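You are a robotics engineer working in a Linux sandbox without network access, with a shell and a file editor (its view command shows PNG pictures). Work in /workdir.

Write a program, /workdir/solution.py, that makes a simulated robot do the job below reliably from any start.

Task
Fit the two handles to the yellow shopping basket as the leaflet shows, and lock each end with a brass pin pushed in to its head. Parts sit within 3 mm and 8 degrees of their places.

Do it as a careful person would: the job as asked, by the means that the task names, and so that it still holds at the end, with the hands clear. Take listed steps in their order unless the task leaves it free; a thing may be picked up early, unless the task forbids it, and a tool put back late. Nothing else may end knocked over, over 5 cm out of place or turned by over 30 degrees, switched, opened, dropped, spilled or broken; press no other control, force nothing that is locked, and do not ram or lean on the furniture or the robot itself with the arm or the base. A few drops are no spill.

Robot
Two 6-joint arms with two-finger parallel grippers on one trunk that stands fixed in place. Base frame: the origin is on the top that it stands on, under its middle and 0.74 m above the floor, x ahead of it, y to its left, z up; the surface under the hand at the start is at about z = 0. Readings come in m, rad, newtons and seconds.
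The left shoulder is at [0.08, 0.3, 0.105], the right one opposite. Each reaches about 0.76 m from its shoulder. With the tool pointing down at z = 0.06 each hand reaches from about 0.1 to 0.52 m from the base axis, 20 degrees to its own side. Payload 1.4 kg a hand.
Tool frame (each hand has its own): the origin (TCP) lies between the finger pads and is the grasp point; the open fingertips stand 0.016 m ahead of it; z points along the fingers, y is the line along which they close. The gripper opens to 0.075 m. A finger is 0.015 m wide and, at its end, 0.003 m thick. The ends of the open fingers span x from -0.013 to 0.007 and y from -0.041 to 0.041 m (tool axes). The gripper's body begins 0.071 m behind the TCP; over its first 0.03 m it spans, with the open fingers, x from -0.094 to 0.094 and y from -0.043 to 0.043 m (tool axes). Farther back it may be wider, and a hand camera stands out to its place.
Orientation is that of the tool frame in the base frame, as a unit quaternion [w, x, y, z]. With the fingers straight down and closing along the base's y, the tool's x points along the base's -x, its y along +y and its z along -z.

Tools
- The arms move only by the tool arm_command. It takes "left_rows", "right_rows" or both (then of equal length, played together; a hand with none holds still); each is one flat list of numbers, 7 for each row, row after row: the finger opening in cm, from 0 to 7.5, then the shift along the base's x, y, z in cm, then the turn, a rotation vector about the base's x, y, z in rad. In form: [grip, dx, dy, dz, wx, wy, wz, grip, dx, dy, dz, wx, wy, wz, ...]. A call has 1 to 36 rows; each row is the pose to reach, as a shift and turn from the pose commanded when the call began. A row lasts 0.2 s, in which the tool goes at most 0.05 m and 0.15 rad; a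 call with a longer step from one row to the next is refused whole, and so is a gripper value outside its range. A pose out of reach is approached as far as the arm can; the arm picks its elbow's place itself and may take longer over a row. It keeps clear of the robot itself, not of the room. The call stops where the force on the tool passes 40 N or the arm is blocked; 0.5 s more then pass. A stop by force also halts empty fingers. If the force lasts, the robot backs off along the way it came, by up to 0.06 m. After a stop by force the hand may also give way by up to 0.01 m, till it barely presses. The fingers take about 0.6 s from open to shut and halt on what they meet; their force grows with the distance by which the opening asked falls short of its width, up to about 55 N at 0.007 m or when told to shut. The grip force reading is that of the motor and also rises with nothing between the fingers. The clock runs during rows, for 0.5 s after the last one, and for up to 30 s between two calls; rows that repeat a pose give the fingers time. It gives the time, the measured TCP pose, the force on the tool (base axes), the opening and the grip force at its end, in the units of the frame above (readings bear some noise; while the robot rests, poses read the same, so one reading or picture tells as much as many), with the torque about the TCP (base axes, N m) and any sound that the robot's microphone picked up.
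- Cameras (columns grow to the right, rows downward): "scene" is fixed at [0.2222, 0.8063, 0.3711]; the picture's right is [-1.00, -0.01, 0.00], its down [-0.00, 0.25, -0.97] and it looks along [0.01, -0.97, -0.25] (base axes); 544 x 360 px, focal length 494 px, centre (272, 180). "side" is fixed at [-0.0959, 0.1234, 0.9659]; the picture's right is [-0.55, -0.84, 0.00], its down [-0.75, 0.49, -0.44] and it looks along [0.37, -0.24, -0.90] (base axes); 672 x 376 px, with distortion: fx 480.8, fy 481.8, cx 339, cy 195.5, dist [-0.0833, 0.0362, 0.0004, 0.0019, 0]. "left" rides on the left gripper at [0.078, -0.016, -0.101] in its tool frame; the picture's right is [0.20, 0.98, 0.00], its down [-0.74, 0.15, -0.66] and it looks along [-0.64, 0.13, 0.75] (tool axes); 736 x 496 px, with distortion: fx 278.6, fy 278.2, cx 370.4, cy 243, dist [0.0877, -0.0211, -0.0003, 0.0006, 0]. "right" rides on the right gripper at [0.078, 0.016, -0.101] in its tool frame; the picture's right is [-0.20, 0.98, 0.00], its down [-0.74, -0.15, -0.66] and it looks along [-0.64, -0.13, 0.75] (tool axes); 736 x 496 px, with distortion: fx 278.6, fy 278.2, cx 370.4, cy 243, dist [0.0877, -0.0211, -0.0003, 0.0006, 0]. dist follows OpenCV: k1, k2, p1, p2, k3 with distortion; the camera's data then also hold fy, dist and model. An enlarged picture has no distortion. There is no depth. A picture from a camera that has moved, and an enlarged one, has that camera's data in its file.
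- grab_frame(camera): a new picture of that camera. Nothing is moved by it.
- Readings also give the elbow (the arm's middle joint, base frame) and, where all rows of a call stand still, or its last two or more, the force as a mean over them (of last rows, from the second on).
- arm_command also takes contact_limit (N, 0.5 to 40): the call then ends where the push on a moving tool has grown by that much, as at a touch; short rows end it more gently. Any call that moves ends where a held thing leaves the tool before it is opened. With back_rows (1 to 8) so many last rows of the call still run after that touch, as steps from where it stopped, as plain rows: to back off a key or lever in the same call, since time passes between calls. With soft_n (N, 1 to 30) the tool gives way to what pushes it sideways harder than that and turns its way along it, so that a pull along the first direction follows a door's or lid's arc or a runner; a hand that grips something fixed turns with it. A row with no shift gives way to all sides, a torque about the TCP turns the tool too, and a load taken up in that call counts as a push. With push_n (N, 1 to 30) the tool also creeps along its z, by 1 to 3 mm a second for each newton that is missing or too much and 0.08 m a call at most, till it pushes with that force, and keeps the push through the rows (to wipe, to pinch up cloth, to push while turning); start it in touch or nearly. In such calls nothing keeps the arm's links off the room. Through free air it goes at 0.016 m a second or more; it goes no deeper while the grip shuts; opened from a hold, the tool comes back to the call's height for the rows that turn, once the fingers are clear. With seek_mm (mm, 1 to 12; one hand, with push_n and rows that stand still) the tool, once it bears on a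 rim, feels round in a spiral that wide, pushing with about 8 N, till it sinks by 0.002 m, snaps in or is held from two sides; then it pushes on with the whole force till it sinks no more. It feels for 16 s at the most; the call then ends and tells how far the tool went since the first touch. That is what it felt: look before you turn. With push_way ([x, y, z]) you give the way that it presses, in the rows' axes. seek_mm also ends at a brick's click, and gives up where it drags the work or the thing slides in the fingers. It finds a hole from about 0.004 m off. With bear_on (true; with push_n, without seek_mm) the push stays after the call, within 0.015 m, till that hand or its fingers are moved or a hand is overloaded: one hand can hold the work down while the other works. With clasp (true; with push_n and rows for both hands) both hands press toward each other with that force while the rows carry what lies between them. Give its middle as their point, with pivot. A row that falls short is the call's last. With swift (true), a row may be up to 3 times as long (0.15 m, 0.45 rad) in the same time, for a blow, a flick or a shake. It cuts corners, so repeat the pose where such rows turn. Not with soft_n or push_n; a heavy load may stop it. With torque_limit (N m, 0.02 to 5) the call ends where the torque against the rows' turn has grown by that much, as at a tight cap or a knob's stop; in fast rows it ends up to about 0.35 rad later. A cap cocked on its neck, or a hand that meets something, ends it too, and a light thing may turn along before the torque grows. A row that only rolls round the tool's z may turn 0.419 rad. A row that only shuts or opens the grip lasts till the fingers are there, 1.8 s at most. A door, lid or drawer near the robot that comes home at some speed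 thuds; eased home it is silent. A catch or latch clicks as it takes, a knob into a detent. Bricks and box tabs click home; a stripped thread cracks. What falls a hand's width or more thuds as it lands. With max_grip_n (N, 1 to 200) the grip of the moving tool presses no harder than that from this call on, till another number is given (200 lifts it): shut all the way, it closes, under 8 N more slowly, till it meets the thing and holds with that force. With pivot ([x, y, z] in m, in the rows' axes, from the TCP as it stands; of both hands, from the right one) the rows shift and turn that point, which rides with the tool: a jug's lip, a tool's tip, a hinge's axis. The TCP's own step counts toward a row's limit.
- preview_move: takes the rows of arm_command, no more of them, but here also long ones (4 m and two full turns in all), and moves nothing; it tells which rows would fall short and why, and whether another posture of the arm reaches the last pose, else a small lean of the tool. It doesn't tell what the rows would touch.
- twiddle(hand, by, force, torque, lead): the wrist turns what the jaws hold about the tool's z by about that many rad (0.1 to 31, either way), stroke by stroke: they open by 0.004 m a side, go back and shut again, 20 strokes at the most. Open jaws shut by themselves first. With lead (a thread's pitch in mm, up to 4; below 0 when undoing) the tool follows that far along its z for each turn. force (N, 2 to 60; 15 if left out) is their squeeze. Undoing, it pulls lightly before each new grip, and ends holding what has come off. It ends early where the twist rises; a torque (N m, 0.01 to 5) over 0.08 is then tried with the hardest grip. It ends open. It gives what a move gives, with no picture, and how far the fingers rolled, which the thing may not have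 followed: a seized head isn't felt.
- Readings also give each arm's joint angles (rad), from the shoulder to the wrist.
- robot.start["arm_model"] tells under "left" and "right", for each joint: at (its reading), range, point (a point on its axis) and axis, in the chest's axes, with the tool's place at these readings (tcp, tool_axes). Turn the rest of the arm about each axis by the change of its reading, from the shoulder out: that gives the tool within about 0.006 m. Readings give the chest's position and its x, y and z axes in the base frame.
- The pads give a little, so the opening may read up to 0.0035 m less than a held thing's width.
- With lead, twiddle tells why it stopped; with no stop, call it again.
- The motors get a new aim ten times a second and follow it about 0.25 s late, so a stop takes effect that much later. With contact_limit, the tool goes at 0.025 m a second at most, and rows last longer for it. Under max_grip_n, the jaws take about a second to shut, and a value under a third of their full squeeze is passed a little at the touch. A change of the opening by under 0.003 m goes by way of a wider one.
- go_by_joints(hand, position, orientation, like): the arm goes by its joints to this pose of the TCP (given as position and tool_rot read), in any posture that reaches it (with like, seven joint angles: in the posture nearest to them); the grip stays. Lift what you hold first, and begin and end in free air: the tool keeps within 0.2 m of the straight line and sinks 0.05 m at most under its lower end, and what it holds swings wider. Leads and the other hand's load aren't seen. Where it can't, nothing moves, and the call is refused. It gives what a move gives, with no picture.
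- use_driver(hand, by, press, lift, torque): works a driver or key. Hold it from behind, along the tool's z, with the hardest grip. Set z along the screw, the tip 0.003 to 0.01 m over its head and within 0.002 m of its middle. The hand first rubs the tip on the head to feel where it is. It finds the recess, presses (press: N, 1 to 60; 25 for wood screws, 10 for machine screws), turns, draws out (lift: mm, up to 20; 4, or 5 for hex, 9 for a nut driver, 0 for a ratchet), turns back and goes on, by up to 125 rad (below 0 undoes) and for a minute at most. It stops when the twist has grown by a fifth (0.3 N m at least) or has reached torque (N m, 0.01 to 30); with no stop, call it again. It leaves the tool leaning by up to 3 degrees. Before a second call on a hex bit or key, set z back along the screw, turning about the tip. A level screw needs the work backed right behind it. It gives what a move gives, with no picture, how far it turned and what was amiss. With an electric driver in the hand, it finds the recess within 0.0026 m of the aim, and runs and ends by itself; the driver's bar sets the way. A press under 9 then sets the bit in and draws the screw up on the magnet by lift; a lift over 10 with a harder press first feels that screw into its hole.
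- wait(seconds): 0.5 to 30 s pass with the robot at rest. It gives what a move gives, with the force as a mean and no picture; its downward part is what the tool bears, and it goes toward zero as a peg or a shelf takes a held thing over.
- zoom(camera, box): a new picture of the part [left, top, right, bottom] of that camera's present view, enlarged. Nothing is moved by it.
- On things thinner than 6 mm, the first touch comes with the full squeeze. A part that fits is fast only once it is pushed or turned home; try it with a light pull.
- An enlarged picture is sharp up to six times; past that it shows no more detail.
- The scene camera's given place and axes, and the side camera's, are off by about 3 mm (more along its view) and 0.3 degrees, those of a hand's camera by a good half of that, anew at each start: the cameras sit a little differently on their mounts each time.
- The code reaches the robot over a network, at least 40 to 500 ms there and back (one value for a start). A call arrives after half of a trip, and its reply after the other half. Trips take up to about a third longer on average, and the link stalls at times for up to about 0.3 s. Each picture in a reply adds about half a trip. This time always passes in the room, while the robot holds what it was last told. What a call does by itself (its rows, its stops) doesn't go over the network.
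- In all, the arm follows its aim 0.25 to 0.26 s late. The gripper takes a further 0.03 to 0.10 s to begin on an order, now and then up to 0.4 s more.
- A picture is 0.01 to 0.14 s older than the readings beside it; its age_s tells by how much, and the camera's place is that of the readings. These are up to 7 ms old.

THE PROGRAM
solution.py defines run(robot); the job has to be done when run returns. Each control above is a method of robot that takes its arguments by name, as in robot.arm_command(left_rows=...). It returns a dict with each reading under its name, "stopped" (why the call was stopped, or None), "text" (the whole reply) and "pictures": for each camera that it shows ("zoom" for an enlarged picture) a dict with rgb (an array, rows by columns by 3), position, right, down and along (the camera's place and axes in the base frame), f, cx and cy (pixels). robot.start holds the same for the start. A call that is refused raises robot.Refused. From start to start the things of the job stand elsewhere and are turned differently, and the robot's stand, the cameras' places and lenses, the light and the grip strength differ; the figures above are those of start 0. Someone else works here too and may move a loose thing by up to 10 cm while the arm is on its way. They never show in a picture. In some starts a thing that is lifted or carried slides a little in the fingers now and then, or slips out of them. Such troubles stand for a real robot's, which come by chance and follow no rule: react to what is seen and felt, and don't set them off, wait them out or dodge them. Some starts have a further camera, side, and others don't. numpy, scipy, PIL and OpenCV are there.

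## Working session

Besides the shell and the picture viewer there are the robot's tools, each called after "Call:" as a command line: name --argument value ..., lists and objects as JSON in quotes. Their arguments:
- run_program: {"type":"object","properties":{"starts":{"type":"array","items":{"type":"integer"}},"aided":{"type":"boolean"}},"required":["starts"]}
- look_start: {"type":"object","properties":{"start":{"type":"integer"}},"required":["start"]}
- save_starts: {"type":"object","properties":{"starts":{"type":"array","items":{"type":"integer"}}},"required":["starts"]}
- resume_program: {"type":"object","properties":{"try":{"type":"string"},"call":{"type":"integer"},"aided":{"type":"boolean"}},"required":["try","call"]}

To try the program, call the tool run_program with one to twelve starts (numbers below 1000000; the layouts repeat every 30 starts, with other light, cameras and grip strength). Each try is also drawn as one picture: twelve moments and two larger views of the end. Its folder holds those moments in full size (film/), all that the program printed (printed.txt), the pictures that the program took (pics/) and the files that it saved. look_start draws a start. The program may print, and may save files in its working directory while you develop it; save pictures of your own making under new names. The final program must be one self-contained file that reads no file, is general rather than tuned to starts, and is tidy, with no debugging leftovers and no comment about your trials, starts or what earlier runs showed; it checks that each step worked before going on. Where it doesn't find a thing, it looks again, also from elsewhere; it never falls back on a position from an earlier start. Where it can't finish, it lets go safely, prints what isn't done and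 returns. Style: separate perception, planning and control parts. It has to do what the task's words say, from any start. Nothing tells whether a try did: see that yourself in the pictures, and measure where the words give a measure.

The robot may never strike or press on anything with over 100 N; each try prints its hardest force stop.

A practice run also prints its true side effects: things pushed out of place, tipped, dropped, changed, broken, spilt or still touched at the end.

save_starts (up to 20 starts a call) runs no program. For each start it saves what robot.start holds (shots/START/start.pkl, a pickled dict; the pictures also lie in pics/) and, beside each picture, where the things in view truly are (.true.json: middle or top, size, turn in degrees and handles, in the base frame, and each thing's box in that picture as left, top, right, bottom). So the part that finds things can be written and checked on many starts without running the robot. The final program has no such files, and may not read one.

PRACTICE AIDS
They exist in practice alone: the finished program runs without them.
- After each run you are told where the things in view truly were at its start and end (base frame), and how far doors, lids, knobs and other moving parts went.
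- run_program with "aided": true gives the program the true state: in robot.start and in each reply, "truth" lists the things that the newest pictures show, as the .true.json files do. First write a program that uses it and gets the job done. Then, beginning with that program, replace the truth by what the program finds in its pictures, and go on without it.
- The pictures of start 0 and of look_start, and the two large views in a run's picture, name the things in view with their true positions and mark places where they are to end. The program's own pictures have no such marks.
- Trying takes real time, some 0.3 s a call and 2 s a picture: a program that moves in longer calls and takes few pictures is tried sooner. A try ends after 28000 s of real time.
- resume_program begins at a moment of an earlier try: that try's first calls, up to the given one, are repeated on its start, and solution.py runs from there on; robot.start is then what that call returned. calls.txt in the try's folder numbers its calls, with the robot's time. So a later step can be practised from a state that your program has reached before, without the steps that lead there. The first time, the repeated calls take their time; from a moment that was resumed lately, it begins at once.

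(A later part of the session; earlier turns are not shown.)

```bash
cd /workdir && cat src/80_steps.py src/90_job.py
```

```text
# =============================================================================
# Control: taking things and putting them down
# =============================================================================

def shut_on(arm, grip, widest=0.0):
    """Shuts the fingers and checks by their opening that they hold the thing."""
    arm.grip(0)
    trace('gap', arm.gap, 'of', grip.width)
    if not max(grip.width - 4 * MM, 1.2 * MM) < arm.gap < max(grip.width + 2 * MM, widest):
        arm.grip(grip.opening)
        raise Stuck("the fingers did not get a proper hold")


def lift_out(station, arm, plan, tool, balls, height):
    """Takes over what the fingers have shut on, with the tool at that pose in its frame, and lifts it."""
    arm.held = Held(inverse(tool), balls, arm.tool @ inverse(tool))
    station.scene = station.scene.without(plan.thing)
    arm.way_out = height * EZ
    arm.withdraw()


def let_go(arm, opening, way_out):
    arm.held, arm.way_out = None, way_out
    arm.grip(opening)
    arm.withdraw()


def set_down(station, arm, place):
    """Lowers what the hand holds to that pose until it is borne, and lets it go."""
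    tool = place @ inverse(arm.held.frame)
    station.move_to(arm, shifted(tool, 0.04 * EZ))
    arm.way_out = 0.04 * EZ
    arm.line(shifted(tool, 0.024 * EZ))
    arm.settle(shifted(tool, 0.024 * EZ))
    arm.creep(shifted(tool, -3 * MM * EZ), -EZ, np.zeros(3), step=6 * MM)
    upright_thing = arm.held.balls is HANDLE_BALLS
    let_go(arm, arm.gap + 0.012, -HANDLE_BACK * arm.tool[:3, 2] if upright_thing else 0.04 * EZ)


def close_in_on_pin(station, arm, plan):
    """Goes down by sight to just above the pin. Gives its pose, and the eye from which that was last seen."""
    pin, eye = plan.thing, None
    for height in (LOOK_HEIGHT, 7 * MM):
        seen = station.sight_pin(arm, station.picture(arm), pin[:3, 3])
        if seen is not None:
            if length(seen[:2, 3] - plan.thing[:2, 3]) > 0.012 or abs(wrap(yaw_of(seen) - yaw_of(plan.thing))) > 0.2:
                plan.thing[:] = lying(seen)
                raise Replan("a pin lies elsewhere")
            pin, eye = upright(*seen[:2, 3], yaw_of(seen), seen[2, 3]), arm.camera[:3, 3]
        elif height < LOOK_HEIGHT and eye is None:
            raise Stuck("a pin is no longer where it was")
        arm.way_out = (ABOVE_PIN - height) * EZ
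        arm.line(shifted(pin @ plan.grip.open, height * EZ), step=0.008)
        arm.settle(shifted(pin @ plan.grip.open, height * EZ), within=MM, tries=2)
    return pin, eye


def take_pin(station, plan, widest=0.0):
    """Sets the fingertips on the table astride the pin, and lifts it. Gives the arm.

    The touch tells the table's height, and so how far along the line of sight the pin lies.
    """
    arm, grip = station.bring_out(plan.side), plan.grip
    arm.opening = grip.opening
    station.move_to(arm, shifted(plan.thing @ grip.open, ABOVE_PIN * EZ))
    seen, eye = close_in_on_pin(station, arm, plan)
    pin, sight = seen, seen[:3, 3] - eye
    for tries_left in (2, 1, 0):
        lag = arm.touch_down(pin @ grip.open)
        rise = np.clip(arm.lowest() + HEAD_RADIUS - seen[2, 3], -4 * MM, 4 * MM)
        pin = shifted(seen, sight * rise / sight[2])
        miss = (arm.tool - pin @ grip.open)[:3, 3]
        trace('down', 'rise %.1f lag %.1f' % (rise * 1e3, lag * 1e3), (miss @ pin[:3, :3] * 1e3).round(1), arm.force)
        if (length(miss[:2]) < 2.2 * MM and miss[2] < 3 * MM) or not tries_left:
            break
        arm.line(shifted(arm.tool, (lag + 4 * MM) * EZ))
        arm.settle(shifted(pin @ grip.open, 4 * MM * EZ), within=MM, tries=2)
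    shut_on(arm, grip, widest)
    offset = (inverse(pin @ grip.open) @ arm.tool)[:3, 3] * (1, 0, 1)
    lift_out(station, arm, plan, grip.shut @ pose(offset), PIN_BALLS, ABOVE_PIN + lag)
    return arm


def shift_pin(station, plan):
    arm = take_pin(station, plan, widest=0.019)
    set_down(station, arm, plan.goal)
    station.scene.pins.append(plan.goal)
    seen = station.sight_pin(arm, station.picture(arm), plan.goal[:3, 3])
    if seen is not None:
        plan.goal[:] = lying(seen)


def slide_basket(station, plan):
    arm, grip = station.bring_out(plan.side), plan.grip
    arm.opening = grip.opening
    station.move_to(arm, plan.thing @ grip.open @ pose(-RIM_BACK * EZ))
    basket = station.look_at_basket(arm)[1]
    if length(basket[:3, 3] - plan.thing[:3, 3]) > 0.01:
        raise Replan("the basket stands elsewhere")
    arm.way_out = -RIM_BACK * arm.tool[:3, 2]
    arm.line(basket @ grip.open, step=0.008)
    arm.settle(basket @ grip.open, within=MM)
    shut_on(arm, grip)
    held = inverse(plan.thing) @ arm.tool
    arm.follow(between(plan.thing, plan.goal, int(length(six(inverse(plan.thing) @ plan.goal) * (1, 1, 1, 0.15, 0.15, 0.15)) / 0.005) + 2)[1:] @ held)
    station.scene.basket = plan.goal
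    let_go(arm, grip.opening, -RIM_BACK * arm.tool[:3, 2])
    station.look_at_basket(arm, touched=True)
    trace('slid', inverse(plan.goal) @ station.scene.basket)


# =============================================================================
# Control: handles
# =============================================================================

def take_handle(station, plan):
    arm, grip = station.bring_out(plan.side), plan.grip
    arm.opening = grip.opening
    station.move_to(arm, plan.thing @ grip.open @ pose(-HANDLE_BACK * EZ))
    handle = station.sight_handle(arm, station.look(arm)[0], plan.thing)
    if handle is None:
        raise Stuck("a handle is no longer where it was")
    arm.way_out = -HANDLE_BACK * arm.tool[:3, 2]
    arm.line(handle @ grip.open, step=0.008)
    arm.settle(handle @ grip.open)
    shut_on(arm, grip)
    lift_out(station, arm, plan, grip.shut, HANDLE_BALLS, HANDLE_LIFT)
    return arm


def guide_handle(station, arm, place, touched=False):
    """Looks at the held handle with the other hand. Gives its seat, and how far each leg's end is from its own."""
    watcher = station.other(arm)
    picture, basket = station.look_at_basket(watcher, touched)
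    handle = station.sight_handle(watcher, picture, arm.tool @ arm.held.frame, in_fingers(arm.held.frame))
    if handle is None:
        raise Stuck("the handle does not show in the fingers")
    arm.held.frame = inverse(arm.tool) @ handle
    misses = carry(inverse(basket @ place) @ handle, LEG_ENDS) - LEG_ENDS
    trace('guide', (misses * 1e3).round(1).ravel(), arm.force, truths('basket handle'))
    return basket @ place, misses


def sink_handle(station, arm, place, goal, height):
    """Lowers the held handle to that height over its seat. Gives the seat anew, and how high the higher leg still is."""
    arm.creep(shifted(goal, height * EZ) @ inverse(arm.held.frame), -EZ, arm.held.frame[:3, 3], step=4.5 * MM)
    goal, misses = guide_handle(station, arm, place, touched=True)
    return goal, misses[:, 2].max()


def enter_sockets(station, arm, place):
    """Lines the legs up over their sockets and lowers their ends into them. Tells whether both went in."""
    for _ in range(5):
        goal, misses = guide_handle(station, arm, place)
        if np.abs(misses[:, :2]).max() < MM and np.abs(misses[:, 2] - HANDLE_HOVER).max() < 2 * MM:
            break
        tool = shifted(goal, HANDLE_HOVER * EZ) @ inverse(arm.held.frame)
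        arm.line(tool, step=0.005)
        arm.settle(tool, point=arm.held.frame[:3, 3])
    arm.way_out = 0.014 * EZ
    if sink_handle(station, arm, place, goal, HANDLE_HOVER - 0.012)[1] < SOCKET_TOP - SEATED_Z - 3.5 * MM:
        return True
    arm.withdraw()
    return False


def lower_handle(station, arm, place, face):
    """Lowers the handle in stages, then eases the grip so that it can right itself. Tells whether it is seated then."""
    goal, misses = guide_handle(station, arm, place)
    for height in (0.016, 6 * MM, -2 * MM):
        if height < misses[:, 2].min():
            goal, left = sink_handle(station, arm, place, goal, height)
            if left > height + 5 * MM:
                break
    arm.grip(arm.gap + 6 * MM)
    height = station.height_of_handle(station.other(arm), face)
    trace('eased', height, truths('basket handle'))
    if height is None or height < SEATED_WITHIN:
        return True
    arm.grip(0)
    return False


def seat_handle(station, plan):
    """Takes the handle to its sockets, while the other hand's camera guides it, and lets it go there."""
    place, face = inverse(station.scene.basket) @ plan.goal, face_of(station.scene.basket, plan.goal)
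    arm = take_handle(station, plan)
    station.move_to(arm, shifted(station.scene.basket @ place, (HANDLE_HOVER + 8 * MM) * EZ) @ plan.grip.shut)
    station.watch_handle([station.other(arm)], shifted(station.scene.basket @ place, HANDLE_HOVER / 2 * EZ))
    if not any(enter_sockets(station, arm, place) for _ in range(4)):
        raise Stuck("a handle does not go into its sockets")
    try:
        any(lower_handle(station, arm, place, face) for _ in range(3))
    finally:
        station.scene.fitted.append(face)
        let_go(arm, plan.grip.opening, -HANDLE_BACK * arm.tool[:3, 2])


# =============================================================================
# Control: pins
# =============================================================================

def line_up(station, arm, place, thing, out):
    """Brings a frame that rides with the hand's camera onto the hole's axis, that far out of the place in the basket."""
    tip = carry(arm.mount @ thing, PIN_TIP * EX)
    planned = station.scene.basket @ place
    station.look(arm)
    if length((station.scene.basket @ place - planned)[:3, 3]) > 0.015:
        raise Replan("the basket stands elsewhere")
    arm.way_out = -(PIN_STANDOFF - out) * planned[:3, 0]
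    arm.line(station.scene.basket @ place @ pose(-(out + 2 * MM) * EX) @ inverse(arm.mount @ thing), step=0.006)
    for _ in range(4):
        station.look_at_basket(arm)
        goal = station.scene.basket @ place @ pose(-out * EX)
        miss = carry(inverse(goal) @ arm.camera @ thing, PIN_TIP * EX) - PIN_TIP * EX
        trace('line up', (miss * 1e3).round(1), inverse(goal) @ arm.camera @ thing, truths('brass pin'))
        if length(miss * (0.2, 0.8, 1)) < 0.9 * MM and not arm.twisted(goal @ inverse(arm.mount @ thing)):
            break
        arm.settle(goal @ inverse(arm.mount @ thing), within=0.7 * MM, tries=3, point=tip)


def advance(station, arm, place, thing, out):
    """Advances a frame that rides with the camera to so far out of the place.

    Gives how far out it is then, and how far the place has given way.
    """
    home = station.scene.basket @ place
    arm.way_out = -(PIN_STANDOFF - out) * home[:3, 0]
    arm.creep(home @ pose(-out * EX) @ inverse(arm.mount @ thing), home[:3, 0], carry(arm.mount @ thing, PIN_TIP * EX))
    station.look_at_basket(arm, touched=True)
    from_home = inverse(station.scene.basket @ place)
    trace('advance', '%.1f' % (out * 1e3), from_home @ arm.camera @ thing, 'gave %.1f' % (-(from_home @ home)[0, 3] * 1e3), arm.force, truths('brass pin'))
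    return -(from_home @ arm.camera @ thing)[0, 3], -(from_home @ home)[0, 3]


def work_in(station, arm, place, pin):
    """Advances the held pin into its hole, and gives how far out it stays.

    In a soft grip a pin that comes too low tilts into the hole, while one that comes too high shoves the basket
    away; so the aim is lowered whenever the basket gives way.
    """
    out, stalls = PIN_HOVER, 0
    for _ in range(12):
        before = out
        out, gave = advance(station, arm, shifted(place, -min(stalls, 3) * 0.5 * MM * EZ), pin, max(out - 4.5 * MM, -MM))
        stalls += gave > 1.5 * MM and before - out < 2 * MM
        if out < MM or stalls > 4 or (gave > 1.5 * MM and out < 5 * MM):
            break
    return out


def back_out(station, arm, place, pin, out):
    """Draws the held pin out of the hole's mouth. Tells whether it came free of the basket."""
    for _ in range(3):
        out = advance(station, arm, place, pin, out + 6 * MM)[0]
        if out > PIN_HOVER - 2 * MM:
            return True
    return False


def enter_hole(station, arm, socket):
    """One try at bringing the held pin so deep into its hole that it stays there."""
    def way_in():
        held = inverse(arm.held.frame)
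        plan = station.planner().insertion(arm.side, socket, Grip(held, held, 0, 2 * HEAD_RADIUS))
        if not plan:
            raise Stuck("the pin cannot reach its hole as it is held")
        return inverse(station.scene.basket) @ plan.goal, plan.goal @ pose(-PIN_STANDOFF * EX) @ held

    pin = station.sight_held_pin(arm, joints_for(arm.side, way_in()[1]))
    place, standoff = way_in()
    place = shifted(place, -0.2 * MM * EZ)
    station.move_to(arm, standoff)
    arm.grip(0, SOFT)
    try:
        line_up(station, arm, place, pin, PIN_HOVER)
    except Replan:
        arm.grip(0)
        return False
    out = work_in(station, arm, place, pin)
    if out < SAFE_IN_HOLE or not back_out(station, arm, place, pin, out):
        return True
    arm.withdraw()
    arm.grip(0)
    return False


def insert_pin(station, plan):
    """Takes the pin to its socket and lets it go there."""
    socket = socket_of(station.scene.basket, plan.goal)
    arm = take_pin(station, plan)
    if not any(enter_hole(station, arm, socket) for _ in range(4)):
        raise Stuck("a pin does not go into its hole")
    station.scene.pinned.append(socket)
    let_go(arm, 0.02, arm.way_out)


def press_pin(station, plan, out):
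    """Presses a pin that stands so far out home with shut fingertips, until the basket gives way."""
    arm = station.bring_out(plan.side)
    place, head = inverse(station.scene.basket) @ plan.goal, inverse(plan.grip.shut @ arm.mount)
    arm.opening = 0.0
    station.move_to(arm, plan.goal @ pose(-PIN_STANDOFF * EX) @ plan.grip.shut)
    line_up(station, arm, place, head, out + 7 * MM)
    given = 0.0
    for _ in range(8):
        out, gave = advance(station, arm, place, head, out - 2.5 * MM)
        given = max(0.0, given + gave)
        if given > (2 * MM if out < 2 * MM else 8 * MM):
            break
    arm.withdraw()


def free_hand(station, arm):
    """After a failed step: gets the hand clear, and puts back what it still holds."""
    if arm.held is not None and arm.gap < 1.2 * MM:
        arm.held = None
    if arm.held is None and arm.opening < 0.02:
        arm.grip(0.02)
    arm.withdraw()
    if arm.held is not None:
        set_down(station, arm, arm.held.origin)


# =============================================================================
# The job
# =============================================================================

MOST_STEPS, MOST_TROUBLES = 60, 8


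class Job:
    """Does one step after another: first both handles, then the pins of the first handle, then those of the second."""

    def __init__(self, robot):
        self.robot, self.station = robot, Station(robot)
        # What has been seen in its place since the last step was done on it.
        self.seated, self.home = set(), set()
        self.pressed, self.reviewed = [], False
        self.last = 1.0

    def arms(self):
        """The arm that worked last, then the other one."""
        for side in (self.last, -self.last):
            yield self.station.bring_out(side)

    def carry_out(self, step, plan, *details):
        trace('STEP', step.__name__, plan.side, 'room', plan.room, plan.grip.shut, 'penalty', plan.grip.penalty)
        self.last = plan.side
        step(self.station, plan, *details)

    def make_room(self, socket=None):
        plan = self.station.planner().make_room(socket)
        if not plan:
            raise Stuck("no way to go on was found")
        self.carry_out(slide_basket, plan)

    def measure(self, sight, place):
        """What the sight of that place gives; if nothing, it is tried from elsewhere."""
        values = (sight(self.arms(), place) for _ in range(3))
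        return next((value for value in values if value is not None), None)

    def confirm_handle(self, face):
        height = self.measure(self.station.sight_seat, face)
        trace('seated', height, truths('basket handle'))
        if height is None or height > SEATED_WITHIN:
            self.station.scene.fitted.remove(face)
            raise Stuck("a handle is not in its sockets")
        self.seated.add(face)

    def confirm_pin(self, socket):
        out = self.measure(self.station.sight_head, socket)
        if out is None:
            self.station.scene.pinned.remove(socket)
            raise Stuck("a pin is not in its hole")
        if out < HOME_WITHIN + 0.4 * MM * min(self.pressed.count(socket), 3):
            self.home.add(socket)
        elif plan := self.station.planner().push(socket, self.last):
            self.pressed.append(socket)
            self.carry_out(press_pin, plan, out)
        else:
            self.make_room(socket)

    def next_handle(self):
        if not self.station.scene.handles:
            raise Stuck("a handle was not found")
        if plan := self.station.planner().next_handle():
            self.carry_out(seat_handle, plan)
            self.last = -plan.side
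        else:
            self.make_room()

    def next_pin(self, sockets):
        if not self.station.scene.pins:
            raise Stuck("a pin was not found")
        planner = self.station.planner()
        if plan := best_of(map(planner.lock, sockets)):
            self.carry_out(insert_pin, plan)
        elif plan := next(filter(None, map(planner.stage, sockets)), None):
            self.carry_out(shift_pin, plan)
        else:
            self.make_room(sockets[0])

    def step(self):
        """Does the next step. Tells whether there was one."""
        scene = self.station.scene
        empty = [(face, end) for face in scene.fitted for end in (-1, 1) if (face, end) not in scene.pinned]
        if unsure := [face for face in scene.fitted if face not in self.seated]:
            self.confirm_handle(unsure[0])
        elif len(scene.fitted) < 2:
            self.next_handle()
        elif unsure := [socket for socket in scene.pinned if socket not in self.home]:
            self.confirm_pin(unsure[0])
        elif empty:
            self.next_pin([socket for socket in empty if socket[0] == empty[0][0]])
        elif not self.reviewed:
            self.reviewed, self.home = True, {scene.pinned[-1]}
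        else:
            return False
        return True

    def clear_hands(self):
        arms = sorted(self.station.arms.values(), key=lambda arm: arm.held is not None)
        for action in (lambda arm: arm.held is None and free_hand(self.station, arm),
                       lambda arm: arm.held is None and self.station.rest(arm),
                       lambda arm: free_hand(self.station, arm), self.station.rest):
            for arm in arms:
                try:
                    action(arm)
                except (Stuck, self.robot.Refused) as trouble:
                    print(f"While clearing the {arm.name} hand: {trouble}.")

    def work(self):
        troubles, surveyed = 0, False
        for _ in range(MOST_STEPS):
            try:
                if self.station.scene.basket is None:
                    self.station.get_bearings()
                if not surveyed:
                    self.station.survey()
                    keep(self.station)
                    surveyed = True
                if not self.step():
                    break
            except Replan as change:
                trace('REPLAN', change)
                for arm in self.station.arms.values():
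                    arm.withdraw()
            except (Stuck, self.robot.Refused) as trouble:
                print(f"Trouble: {trouble}.", TAP[0].n)
                trace('TROUBLE', trouble)
                troubles, surveyed = troubles + 1, False
                if troubles > MOST_TROUBLES:
                    break
                self.clear_hands()
                self.station.daring = 3 * MM * troubles
        self.clear_hands()

    def report(self):
        handles, pins = 2 - len(self.seated), 4 - len(self.home)
        print(f"Not done: {handles} of 2 handles and {pins} of 4 pins." if handles or pins else "Both handles are fitted and locked.")
```

```bash
cd /workdir && cat src/70_arm.py src/75_lookout.py
```

```text
# =============================================================================
# Control: one arm
# =============================================================================

FIRM, SOFT = 200, 1.5


class Stuck(Exception):
    """A step did not work."""


class Replan(Exception):
    """A thing was seen at another place than planned; the scene has been put right."""


@dataclass
class Held:
    """What a hand holds: its pose in the tool's axes, the balls that fill it, and the tool's pose when it was taken."""
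    frame: np.ndarray
    balls: np.ndarray
    origin: np.ndarray


def in_short_steps(origin, poses):
    """The poses, with more of them wherever a step is too long for one row."""
    parts = []
    for start, end in zip([origin, *poses], poses):
        rows = max(length(end[:3, 3] - start[:3, 3]) / 0.047, length(rotvec(end @ inverse(start))) / 0.143)
        parts.append(between(start, end, int(rows) + 1)[1:])
    return np.concatenate(parts)


class Arm:
    """Moves one arm and takes its camera's pictures. It is given true poses and corrects for the readings' errors."""

    def __init__(self, robot, name, calibration):
        self.robot, self.name, self.side, self.calibration = robot, name, SIDES[name], calibration
        self.angles = None
        self.read(robot.start)
        self.opening = min(OPEN, self.gap)
        self.given_mount = inverse(self.reading) @ Picture(robot.start["pictures"][name]).camera
        self.balance = white_balance(robot.start["pictures"][name]["rgb"])
        self.lens = self._picture(robot.start["pictures"][name], self.camera, 0.06)
        self.lens.cover([carry(self.tool, piece) for gap in (0, 0.02) for piece in gripper_pieces(gap)], 0.06)
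        self.lens.free = np.pad(self.lens.free[15:-15, 15:-15], 15)
        self.held = None
        # The shift that frees the hand while it is close to something.
        self.way_out = None

    def read(self, reply):
        w, *xyz = reply[f"{self.name}_tool_rot"]
        self.reading = pose(reply[f"{self.name}_position"], Rotation.from_quat([*xyz, w]).as_matrix())
        before, self.angles = self.angles, joints_for(self.side, self.reading)
        if before is not None:
            self.calibration.moved(self.side, self.angles - before)
        self.gap = reply[f"{self.name}_finger_gap"]
        self.force = np.array(reply[f"{self.name}_contact_force"])
        self.reply = reply

    @property
    def tool(self):
        return self.calibration.true_tool(self.side, self.angles)

    @property
    def joints(self):
        return joints_for(self.side, self.tool)

    @property
    def mount(self):
        return self.given_mount @ self.calibration.seat(self.side)

    @property
    def camera(self):
        return self.tool @ self.mount

    @property
    def load(self):
        return np.zeros((0, 4)) if self.held is None else np.c_[carry(self.held.frame, self.held.balls[:, :3]), self.held.balls[:, 3]]

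    def body(self):
        return arm_boxes(self.side, self.joints, self.gap)

    def boxes(self):
        """The arm and its load as obstacles."""
        return self.body() + [Box(self.tool @ pose(ball[:3]), np.full(3, ball[3])) for ball in self.load[::2]]

    def space(self, obstacles):
        return Space(self.side, obstacles, max(self.gap, self.opening), self.load, self.calibration.offsets(self.side))

    def rows(self, origin, poses):
        steps = [(self.opening * 100, *(100 * (p[:3, 3] - origin[:3, 3])), *rotvec(p @ inverse(origin))) for p in poses]
        return {f"{self.name}_rows": [round(float(value), 5) for step in steps for value in step]}

    def follow(self, tools, strict=True, **options):
        """Plays the poses as rows. Unless strict, the arm may fall short of them."""
        origin, poses = self.reading, self.calibration.read_tools(self.side, np.array(tools))
        if np.isnan(poses).any():
            raise Stuck(f"a pose is beyond the {self.name} arm's reach")
        poses = in_short_steps(origin, poses)
        for _ in range(len(poses)):
            turns = length(rotvec(poses[:36] @ inverse(origin)))
            count = int(np.argmax(np.r_[turns > 2.4, True]))
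            self.read(self.robot.arm_command(**self.rows(origin, poses[:count]), **options))
            origin, poses = poses[count - 1], poses[count:]
            short = any("out of reach" in key for key in self.reply) and length(origin[:3, 3] - self.reading[:3, 3]) > 6 * MM
            if (self.reply["stopped"] and not options) or (short and strict):
                raise Stuck(f"the {self.name} arm was stopped: {self.reply['stopped'] or 'out of reach'}")
            if short or self.reply["stopped"] or not len(poses):
                break

    def travel(self, corners, strict=True):
        """Goes along a way through joint space, slower at both of its ends and with a load."""
        fine = np.concatenate([np.linspace(a, b, 200) for a, b in zip(corners, corners[1:])])
        tools = tool_frame(self.side, fine)
        effort = np.maximum.reduce([length(np.diff(tools[:, :3, 3], axis=0)) / 0.04,
                                    length(rotvec(tools[1:] @ inverse(tools[:-1]))) / 0.13,
                                    np.abs(np.diff(fine, axis=0)).max(1) / 0.16]) * (1.5 if len(self.load) else 1)
        done = np.r_[0, np.cumsum(effort)]
        marks = np.linspace(0, done[-1], int(done[-1]) + 2)
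        marks = np.sort(np.r_[marks[1:], marks[1] / 3, marks[-1] - marks[1] / 3])
        self.follow(tools[np.minimum(np.searchsorted(done, marks), len(tools) - 1)], strict)

    def line(self, goal, step=0.015, **options):
        start = self.tool
        count = max(length(goal[:3, 3] - start[:3, 3]) / step, length(rotvec(goal @ inverse(start))) / 0.08)
        self.follow(between(start, goal, int(count) + 1)[1:], **options)

    def twisted(self, goal):
        return length(rotvec(goal @ inverse(self.tool))) > 0.015

    def correct(self, goal, point):
        """One step that brings the tool's point to that of the goal; a slight twist is left as it is."""
        self.line(goal if self.twisted(goal) else shifted(self.tool, carry(goal, point) - carry(self.tool, point)))

    def settle(self, goal, within=0.6 * MM, tries=4, point=(0, 0, 0)):
        """Corrects what friction leaves between the tool's point and that of the goal."""
        for _ in range(tries):
            if length(carry(goal, point) - carry(self.tool, point)) < within and not self.twisted(goal):
                break
            self.correct(goal, point)

    def creep(self, goal, direction, point, step=3 * MM):
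        """Advances along the goal's line in short calls that correct each other, unless something blocks it."""
        distance = (carry(goal, point) - carry(self.tool, point)) @ direction
        for left in np.linspace(distance, 0, int(abs(distance) / step) + 2)[1:]:
            if (carry(goal, point) - carry(self.tool, point)) @ direction - left > step + 3 * MM:
                break
            self.correct(shifted(goal, -left * direction), point)

    def touch_down(self, goal, step=2.5 * MM):
        """Sinks along the goal's upright line until the tool lags behind its orders and bears on something. Gives that lag."""
        lag = 0.0
        for _ in range(12):
            height = self.tool[2, 3]
            self.line(shifted(self.tool, (*(goal - self.tool)[:2, 3], -step)))
            lag += step - (height - self.tool[2, 3])
            if lag > (3 * MM if self.force[2] > 2.5 else 11 * MM):
                break
        return lag

    def lowest(self):
        """The height of the fingertips' lowest corner."""
        return carry(self.tool, np.concatenate(gripper_pieces(self.gap)[:2]))[:, 2].min()

    def pause(self):
        self.read(self.robot.wait(seconds=0.5))

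    def withdraw(self):
        way_out, self.way_out = self.way_out, None
        if way_out is not None:
            self.line(shifted(self.tool, way_out), step=0.008, strict=False)

    def grip(self, opening, force=FIRM):
        self.opening = float(np.clip(opening, 0, OPEN))
        self.read(self.robot.arm_command(**self.rows(np.eye(4), [np.eye(4)]), max_grip_n=force))

    def picture(self):
        return self._picture(self.robot.grab_frame(camera=self.name)["pictures"][self.name], self.camera)

    def zoom(self, whole, points, margin=8):
        """An enlarged picture of the points; whole is a plain picture taken from here."""
        pixels = whole.pixels(points)
        size = np.array([whole.width, whole.height], float)
        low, high = np.clip(pixels.min(0) - margin, 0, size), np.clip(pixels.max(0) + margin, 0, size)
        half = size / 2 * np.clip(((high - low) / size).max(), 1 / 6, 0.9)
        middle = np.clip((low + high) / 2, half, size - half)
        box = [int(round(value)) for value in (*(middle - half), *(middle + half))]
        return self._picture(self.robot.zoom(camera=self.name, box=box)["pictures"]["zoom"], whole.camera).among(whole.hiding)

    def _picture(self, data, camera, margin=0.02):
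        picture = Picture(data, self.balance)
        picture.camera = camera
        picture.cover([carry(camera @ inverse(self.mount), piece) for piece in gripper_pieces(self.gap)], margin)
        return picture


# =============================================================================
# Control: both arms, and looking about
# =============================================================================

class Station:
    """Both arms and what is known of the table."""

    def __init__(self, robot):
        self.rng = np.random.default_rng(0)
        self.calibration = Calibration()
        self.arms = {side: Arm(robot, name, self.calibration) for name, side in SIDES.items()}
        self.scene = Scene()
        self.daring = 0.0

    def planner(self):
        return Planner(self.scene, {side: self.calibration.offsets(side) for side in self.arms}, self.rng, self.daring)

    def other(self, arm):
        return self.arms[-arm.side]

    def space(self, arm):
        return arm.space(self.scene.obstacles() + self.other(arm).boxes())

    # ---- free moves

    def path(self, arm, joints):
        """A free way to the posture, or None. What the hand carries passes over the basket only if it has to."""
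        space = self.space(arm)
        choices = [(space, 0.018), (space, 0.009)]
        if len(arm.load) and self.scene.basket is not None:
            choices.insert(0, (replace(space, barred=[basket_mouth(self.scene.basket)]), 0.018))
        paths = (space.path(arm.joints, joints, margin, self.rng) for space, margin in choices)
        return next(filter(None, paths), None)

    def move(self, arm, joints):
        path = self.path(arm, joints) if joint_room(joints) > -0.1 else None
        if path is None:
            raise Stuck(f"no free way for the {arm.name} arm")
        arm.travel(path)

    def move_to(self, arm, tool):
        self.move(arm, joints_for(arm.side, tool))

    def rest(self, arm):
        if np.abs(arm.joints - rest_joints(arm.side)).max() > 0.1:
            self.move(arm, rest_joints(arm.side))

    def bring_out(self, side):
        """The arm on that side, with the other one out of its way."""
        self.rest(self.arms[-side])
        return self.arms[side]

    def go_to_view(self, arm, views, scores):
        """Brings the camera to the best place that it can get to, and gives that place's index or None."""
        for index in views.ranked(scores, self.space(arm), arm.joints)[:4]:
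            path = self.path(arm, views.joints[index])
            if path is not None:
                arm.travel(path, strict=False)
                return index
        return None

    # ---- looking

    def picture(self, arm):
        picture = arm.picture()
        picture.cover([box.corners() for box in self.other(arm).body() + arm.body()[:2]], 0.02)
        return picture

    def look(self, arm, touched=False):
        """A picture, and the basket as seen in it or None. It learns from the basket, which may have been touched.

        A sight that is at odds with what is known is repeated before it is believed.
        """
        for repeated in (False, True):
            picture, before = self.picture(arm), self.scene.basket
            fit = locate_basket(picture.without(self.scene.on_basket()), before)
            if not is_basket(fit):
                trace('no basket', '%.2f' % fit.likeness, fit.edges)
                return picture, None
            seen = inverse(picture.camera) @ fit.frame
            for moved in (True,) if touched or before is None else (False, True) if repeated else (False,):
                if self.calibration.sight(arm.side, arm.angles, arm.given_mount, seen, fit.information, moved):
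                    if not moved:
                        self.scene.drift(self.calibration.basket @ inverse(before))
                    self.scene.basket, picture.camera = self.calibration.basket, arm.camera
                    trace('look', arm.name, '%.2f' % fit.likeness, fit.edges, 'chi %.1f' % self.calibration.surprise, self.scene.basket)
                    return picture, picture.camera @ seen
                trace('ODD', arm.name, '%.2f' % fit.likeness, fit.edges, 'chi %.1f' % self.calibration.surprise, fit.frame)
            arm.pause()
        return picture, None if before is None else fit.frame

    def look_at_basket(self, arm, touched=False):
        for _ in range(2):
            picture, basket = self.look(arm, touched)
            if basket is not None:
                return picture, basket
        raise Stuck("the basket is not in sight")

    def sight_pin(self, arm, picture, place):
        """The pin that lies at about that place, or None."""
        zoom = arm.zoom(picture, place + 0.028 * CUBE).among(self.scene.basket_parts())
        fit = fit_pin(zoom, place)
        trace('pin', '%.2f' % fit.likeness, fit.edges, fit.frame)
        return fit.frame if is_pin(fit) else None

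    def watch(self, arms, eyes, points, worth):
        """Brings a hand's camera to one of the eyes, with the points and the basket in sight. Gives that arm.

        Worth rates viewpoints apart from that.
        """
        for arm in arms:
            views = Viewpoints(arm.side, arm.mount, arm.lens, aimed_postures(arm.side, arm.mount, eyes, points.mean(0), self.rng))
            if len(views.joints):
                idle = self.other(arm).body()
                shown = views.sees(points, [basket_hull(self.scene.basket), *self.scene.on_basket_except(points), *idle]).mean(1)
                scores = ramp(shown, 0.5, 1) * ramp(views.sees_basket(self.scene.basket, idle), 0.3, 0.9) * worth(views)
                if self.go_to_view(arm, views, scores) is not None:
                    return arm
        raise Stuck("no place to look from")

    def watch_handle(self, arms, handle):
        angles = np.linspace(0, np.pi, 7)
        points = carry(handle, np.r_[np.c_[np.cos(angles), 0 * angles, np.sin(angles)] * SOCKET_X + ARCH_Z * EZ,
                                     [(SOCKET_X, 0, 0.045), (-SOCKET_X, 0, 0.045)]])
        alike = self.scene.on_basket_except(points) + [box for other in self.scene.handles for box in handle_boxes(other)]

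        def worth(views):
            sight = views.eyes - points.mean(0)
            facing = np.abs(unit(sight) @ handle[:3, 1]) / length(sight)
            return facing * views.apart_from(alike, points) ** 3 * (0.5 + views.apart_from(list(map(holder_box, self.scene.holders)), points))

        return self.watch(arms, handle_eyes(handle, self.rng), points, worth)

    def sight_handle(self, arm, picture, guess, spread=UPRIGHT):
        """The handle that is at about that pose, or None."""
        picture = picture.among(basket_boxes(self.scene.basket) + list(map(holder_box, self.scene.holders)))
        zoom = arm.zoom(picture, carry(guess, CUBE * (0.065, 0.005, 0.065) + 0.06 * EZ))
        fit = fit_handle([zoom.without([box_between(self.scene.basket, *ends) for ends in socket_boxes()], 0.005)], guess, spread)
        trace('handle', '%.2f' % fit.likeness, fit.edges, inverse(guess) @ fit.frame)
        return fit.frame if fit.likeness > 0.45 and fit.edges >= 25 else None

    def height_of_handle(self, arm, face):
        """How far the handle on that side is above its seat, at its higher end; None if there is none."""
        picture, basket = self.look_at_basket(arm)
        for height in (0, HANDLE_HOVER / 2):
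            handle = self.sight_handle(arm, picture, shifted(seat(basket, face), height * EZ))
            if handle is not None:
                return carry(inverse(seat(basket, face)) @ handle, LEG_ENDS)[:, 2].max()
        return None

    def sight_seat(self, arms, face):
        return self.height_of_handle(self.watch_handle(arms, seat(self.scene.basket, face)), face)

    def sight_head(self, arms, socket):
        """How far the pin in that socket stands out of its home; None if none shows."""
        home = hole(self.scene.basket, *socket)
        points = carry(home, CUBE * (10 * MM, 5 * MM, 0) + (-4 * MM, 0, HEAD_RADIUS))
        below = replace(self.scene, fitted=[], pinned=[])

        def worth(views):
            clear = views.sees(points, [box for face in self.scene.fitted for box in handle_boxes(seat(self.scene.basket, face))]).all(1)
            return clear * (0.3 + bare_behind(views.eyes[:, None], points, below, [])) / length(views.eyes - home[:3, 3])

        arm = self.watch(arms, around(self.rng, home, (-0.045, -0.09, 0.1), (0.03, 0.09, 0.2)), points, worth)
        picture, basket = self.look_at_basket(arm)
        home = hole(basket, *socket)
        zoom = arm.zoom(picture, carry(home, 0.022 * CUBE - 4 * MM * EX))
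        fit = fit_head(zoom.among([box for face in self.scene.fitted for box in handle_boxes(seat(basket, face))]), home)
        trace('head', '%.2f' % fit.likeness, fit.edges, inverse(home) @ fit.frame, 'eye', carry(inverse(home), picture.eye), truths('brass pin'))
        return -(inverse(home) @ fit.frame)[0, 3] if fit.likeness > 0.55 and fit.edges >= 16 else None

    def sight_held_pin(self, arm, near):
        """Looks at the pin in the fingers against the bare table, near that posture. Gives its pose in the camera's axes."""
        blend = self.rng.choice([0, 0, 0.5, 1], (1500, 1))
        joints = near + blend * (arm.joints - near) + self.rng.random((1500, 1)) * self.rng.normal(size=(1500, 6)) * (0.3, 0.3, 0.3, 0.4, 0.4, 0.8)
        views = Viewpoints(arm.side, arm.mount, arm.lens, joints[joint_room(joints) > 0.12])
        around_pin = carry(arm.held.frame, CUBE * (0.022, 0.012, 0.006) + 8 * MM * EX)
        points = placed(tool_frame(arm.side, views.joints), np.c_[around_pin, np.zeros(8)])[..., :3]
        bare = bare_behind(views.eyes[:, None], points, self.scene, self.other(arm).body())
        beside = basket_mouth(self.scene.basket).distance(points.mean(1)) > 0.025
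        if self.go_to_view(arm, views, bare ** 8 * beside / (0.03 + views.travel(near))) is None:
            raise Stuck("no place to look at the pin")
        picture = arm.picture()
        zoom = arm.zoom(picture, carry(arm.tool, around_pin))
        fit = fit_held_pin(zoom, arm.tool @ arm.held.frame, arm.tool)
        trace('held', '%.2f' % fit.likeness, fit.edges, inverse(arm.tool @ arm.held.frame) @ fit.frame)
        if fit.likeness < 0.7:
            raise Stuck("the pin does not show between the fingers")
        arm.held.frame = inverse(arm.tool) @ fit.frame
        return inverse(zoom.camera) @ fit.frame

    # ---- the survey

    def survey_views(self, arm):
        return Viewpoints(arm.side, arm.mount, arm.lens, survey_postures(arm.side, arm.mount, self.rng))

    def get_bearings(self):
        """Finds the basket and looks at it with each hand at several rolls, which tells the arms' errors."""
        for arm in self.arms.values():
            arm.travel([arm.joints, arm.joints - (0, 0.25, 0, 0, 0, 0), rest_joints(arm.side)], strict=False)
        middle = np.array(list(itertools.product(np.linspace(0.1, 0.45, 6), np.linspace(-0.22, 0.22, 7), (0.05,))))
        for arm in self.arms.values():
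            views, sights = self.survey_views(arm), 0
            untried = np.ones(len(views.joints))
            for roll in (-1.5, 0, 1.5, -0.8, 0.8, -1.5, 0):
                points = middle if self.scene.basket is None else basket_hull(self.scene.basket).corners()
                share = views.sees(points, self.other(arm).boxes()).mean(1)
                near = np.minimum(1, 0.36 / length(views.eyes - points.mean(0)))
                rolled = np.exp(-(views.joints[:, 5] - roll * arm.side) ** 2)
                index = self.go_to_view(arm, views, untried * share ** 3 * near * rolled)
                if index is not None:
                    untried[views.travel(views.joints[index]) < 0.08] = 0
                    sights += self.look(arm)[1] is not None
                if sights == 3:
                    break
            self.rest(arm)
        if self.scene.basket is None:
            raise Stuck("the basket was not found")

    def survey(self):
        """Looks over the whole table and finds all that stands or lies on it."""
        self.scene = Scene(self.scene.basket, fitted=self.scene.fitted, pinned=self.scene.pinned)
        cells = table_grid(0.025).reshape(-1, 3)
        cells = cells[in_work_area(cells) & np.all([box.distance(cells) > 0.005 for box in ROBOT_BOXES], 0)]
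        wanted, tried = np.ones(len(cells)), []
        for arm in self.arms.values():
            views = self.survey_views(arm)
            sight = views.eyes[:, None] - cells
            worth = views.sees(cells, [basket_hull(self.scene.basket), *self.other(arm).body()[2:5]])
            worth = worth * ramp(sight[..., 2] / length(sight), 0.45, 0.8) * ramp(cells[:, 1] * arm.side, -0.15, 0)
            for _ in range(7):
                scores = worth @ wanted
                enough = scores.max() < (14 if len(self.scene.pins) + len(self.scene.pinned) >= 4 else 3)
                index = None if enough else self.go_to_view(arm, views, scores)
                if index is None:
                    break
                picture = self.look(arm)[0].without([basket_hull(self.scene.basket), *self.scene.basket_parts()])
                wanted *= 1 - 0.75 * worth[index] * picture.sees(cells)
                worth[views.travel(views.joints[index]) < 0.05] = 0
                self.scene.pictures.append(picture)
                self.add_pins(arm, picture, tried)
            self.rest(arm)
        take_stock(self.scene)

    def add_pins(self, arm, picture, tried):
        """Looks closer at each new brass spot, but twice at most at one that is no pin."""
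        for place in brass_spots(picture):
            known = any(length(place - pin[:3, 3]) < 0.02 for pin in self.scene.pins)
            if not known and sum(length(place - other) < 0.02 for other in tried) < 2:
                tried.append(place)
                pin = self.sight_pin(arm, picture, place)
                if pin is not None and all(length(pin[:3, 3] - other[:3, 3]) > 0.012 for other in self.scene.pins):
                    self.scene.pins.append(lying(pin))
```

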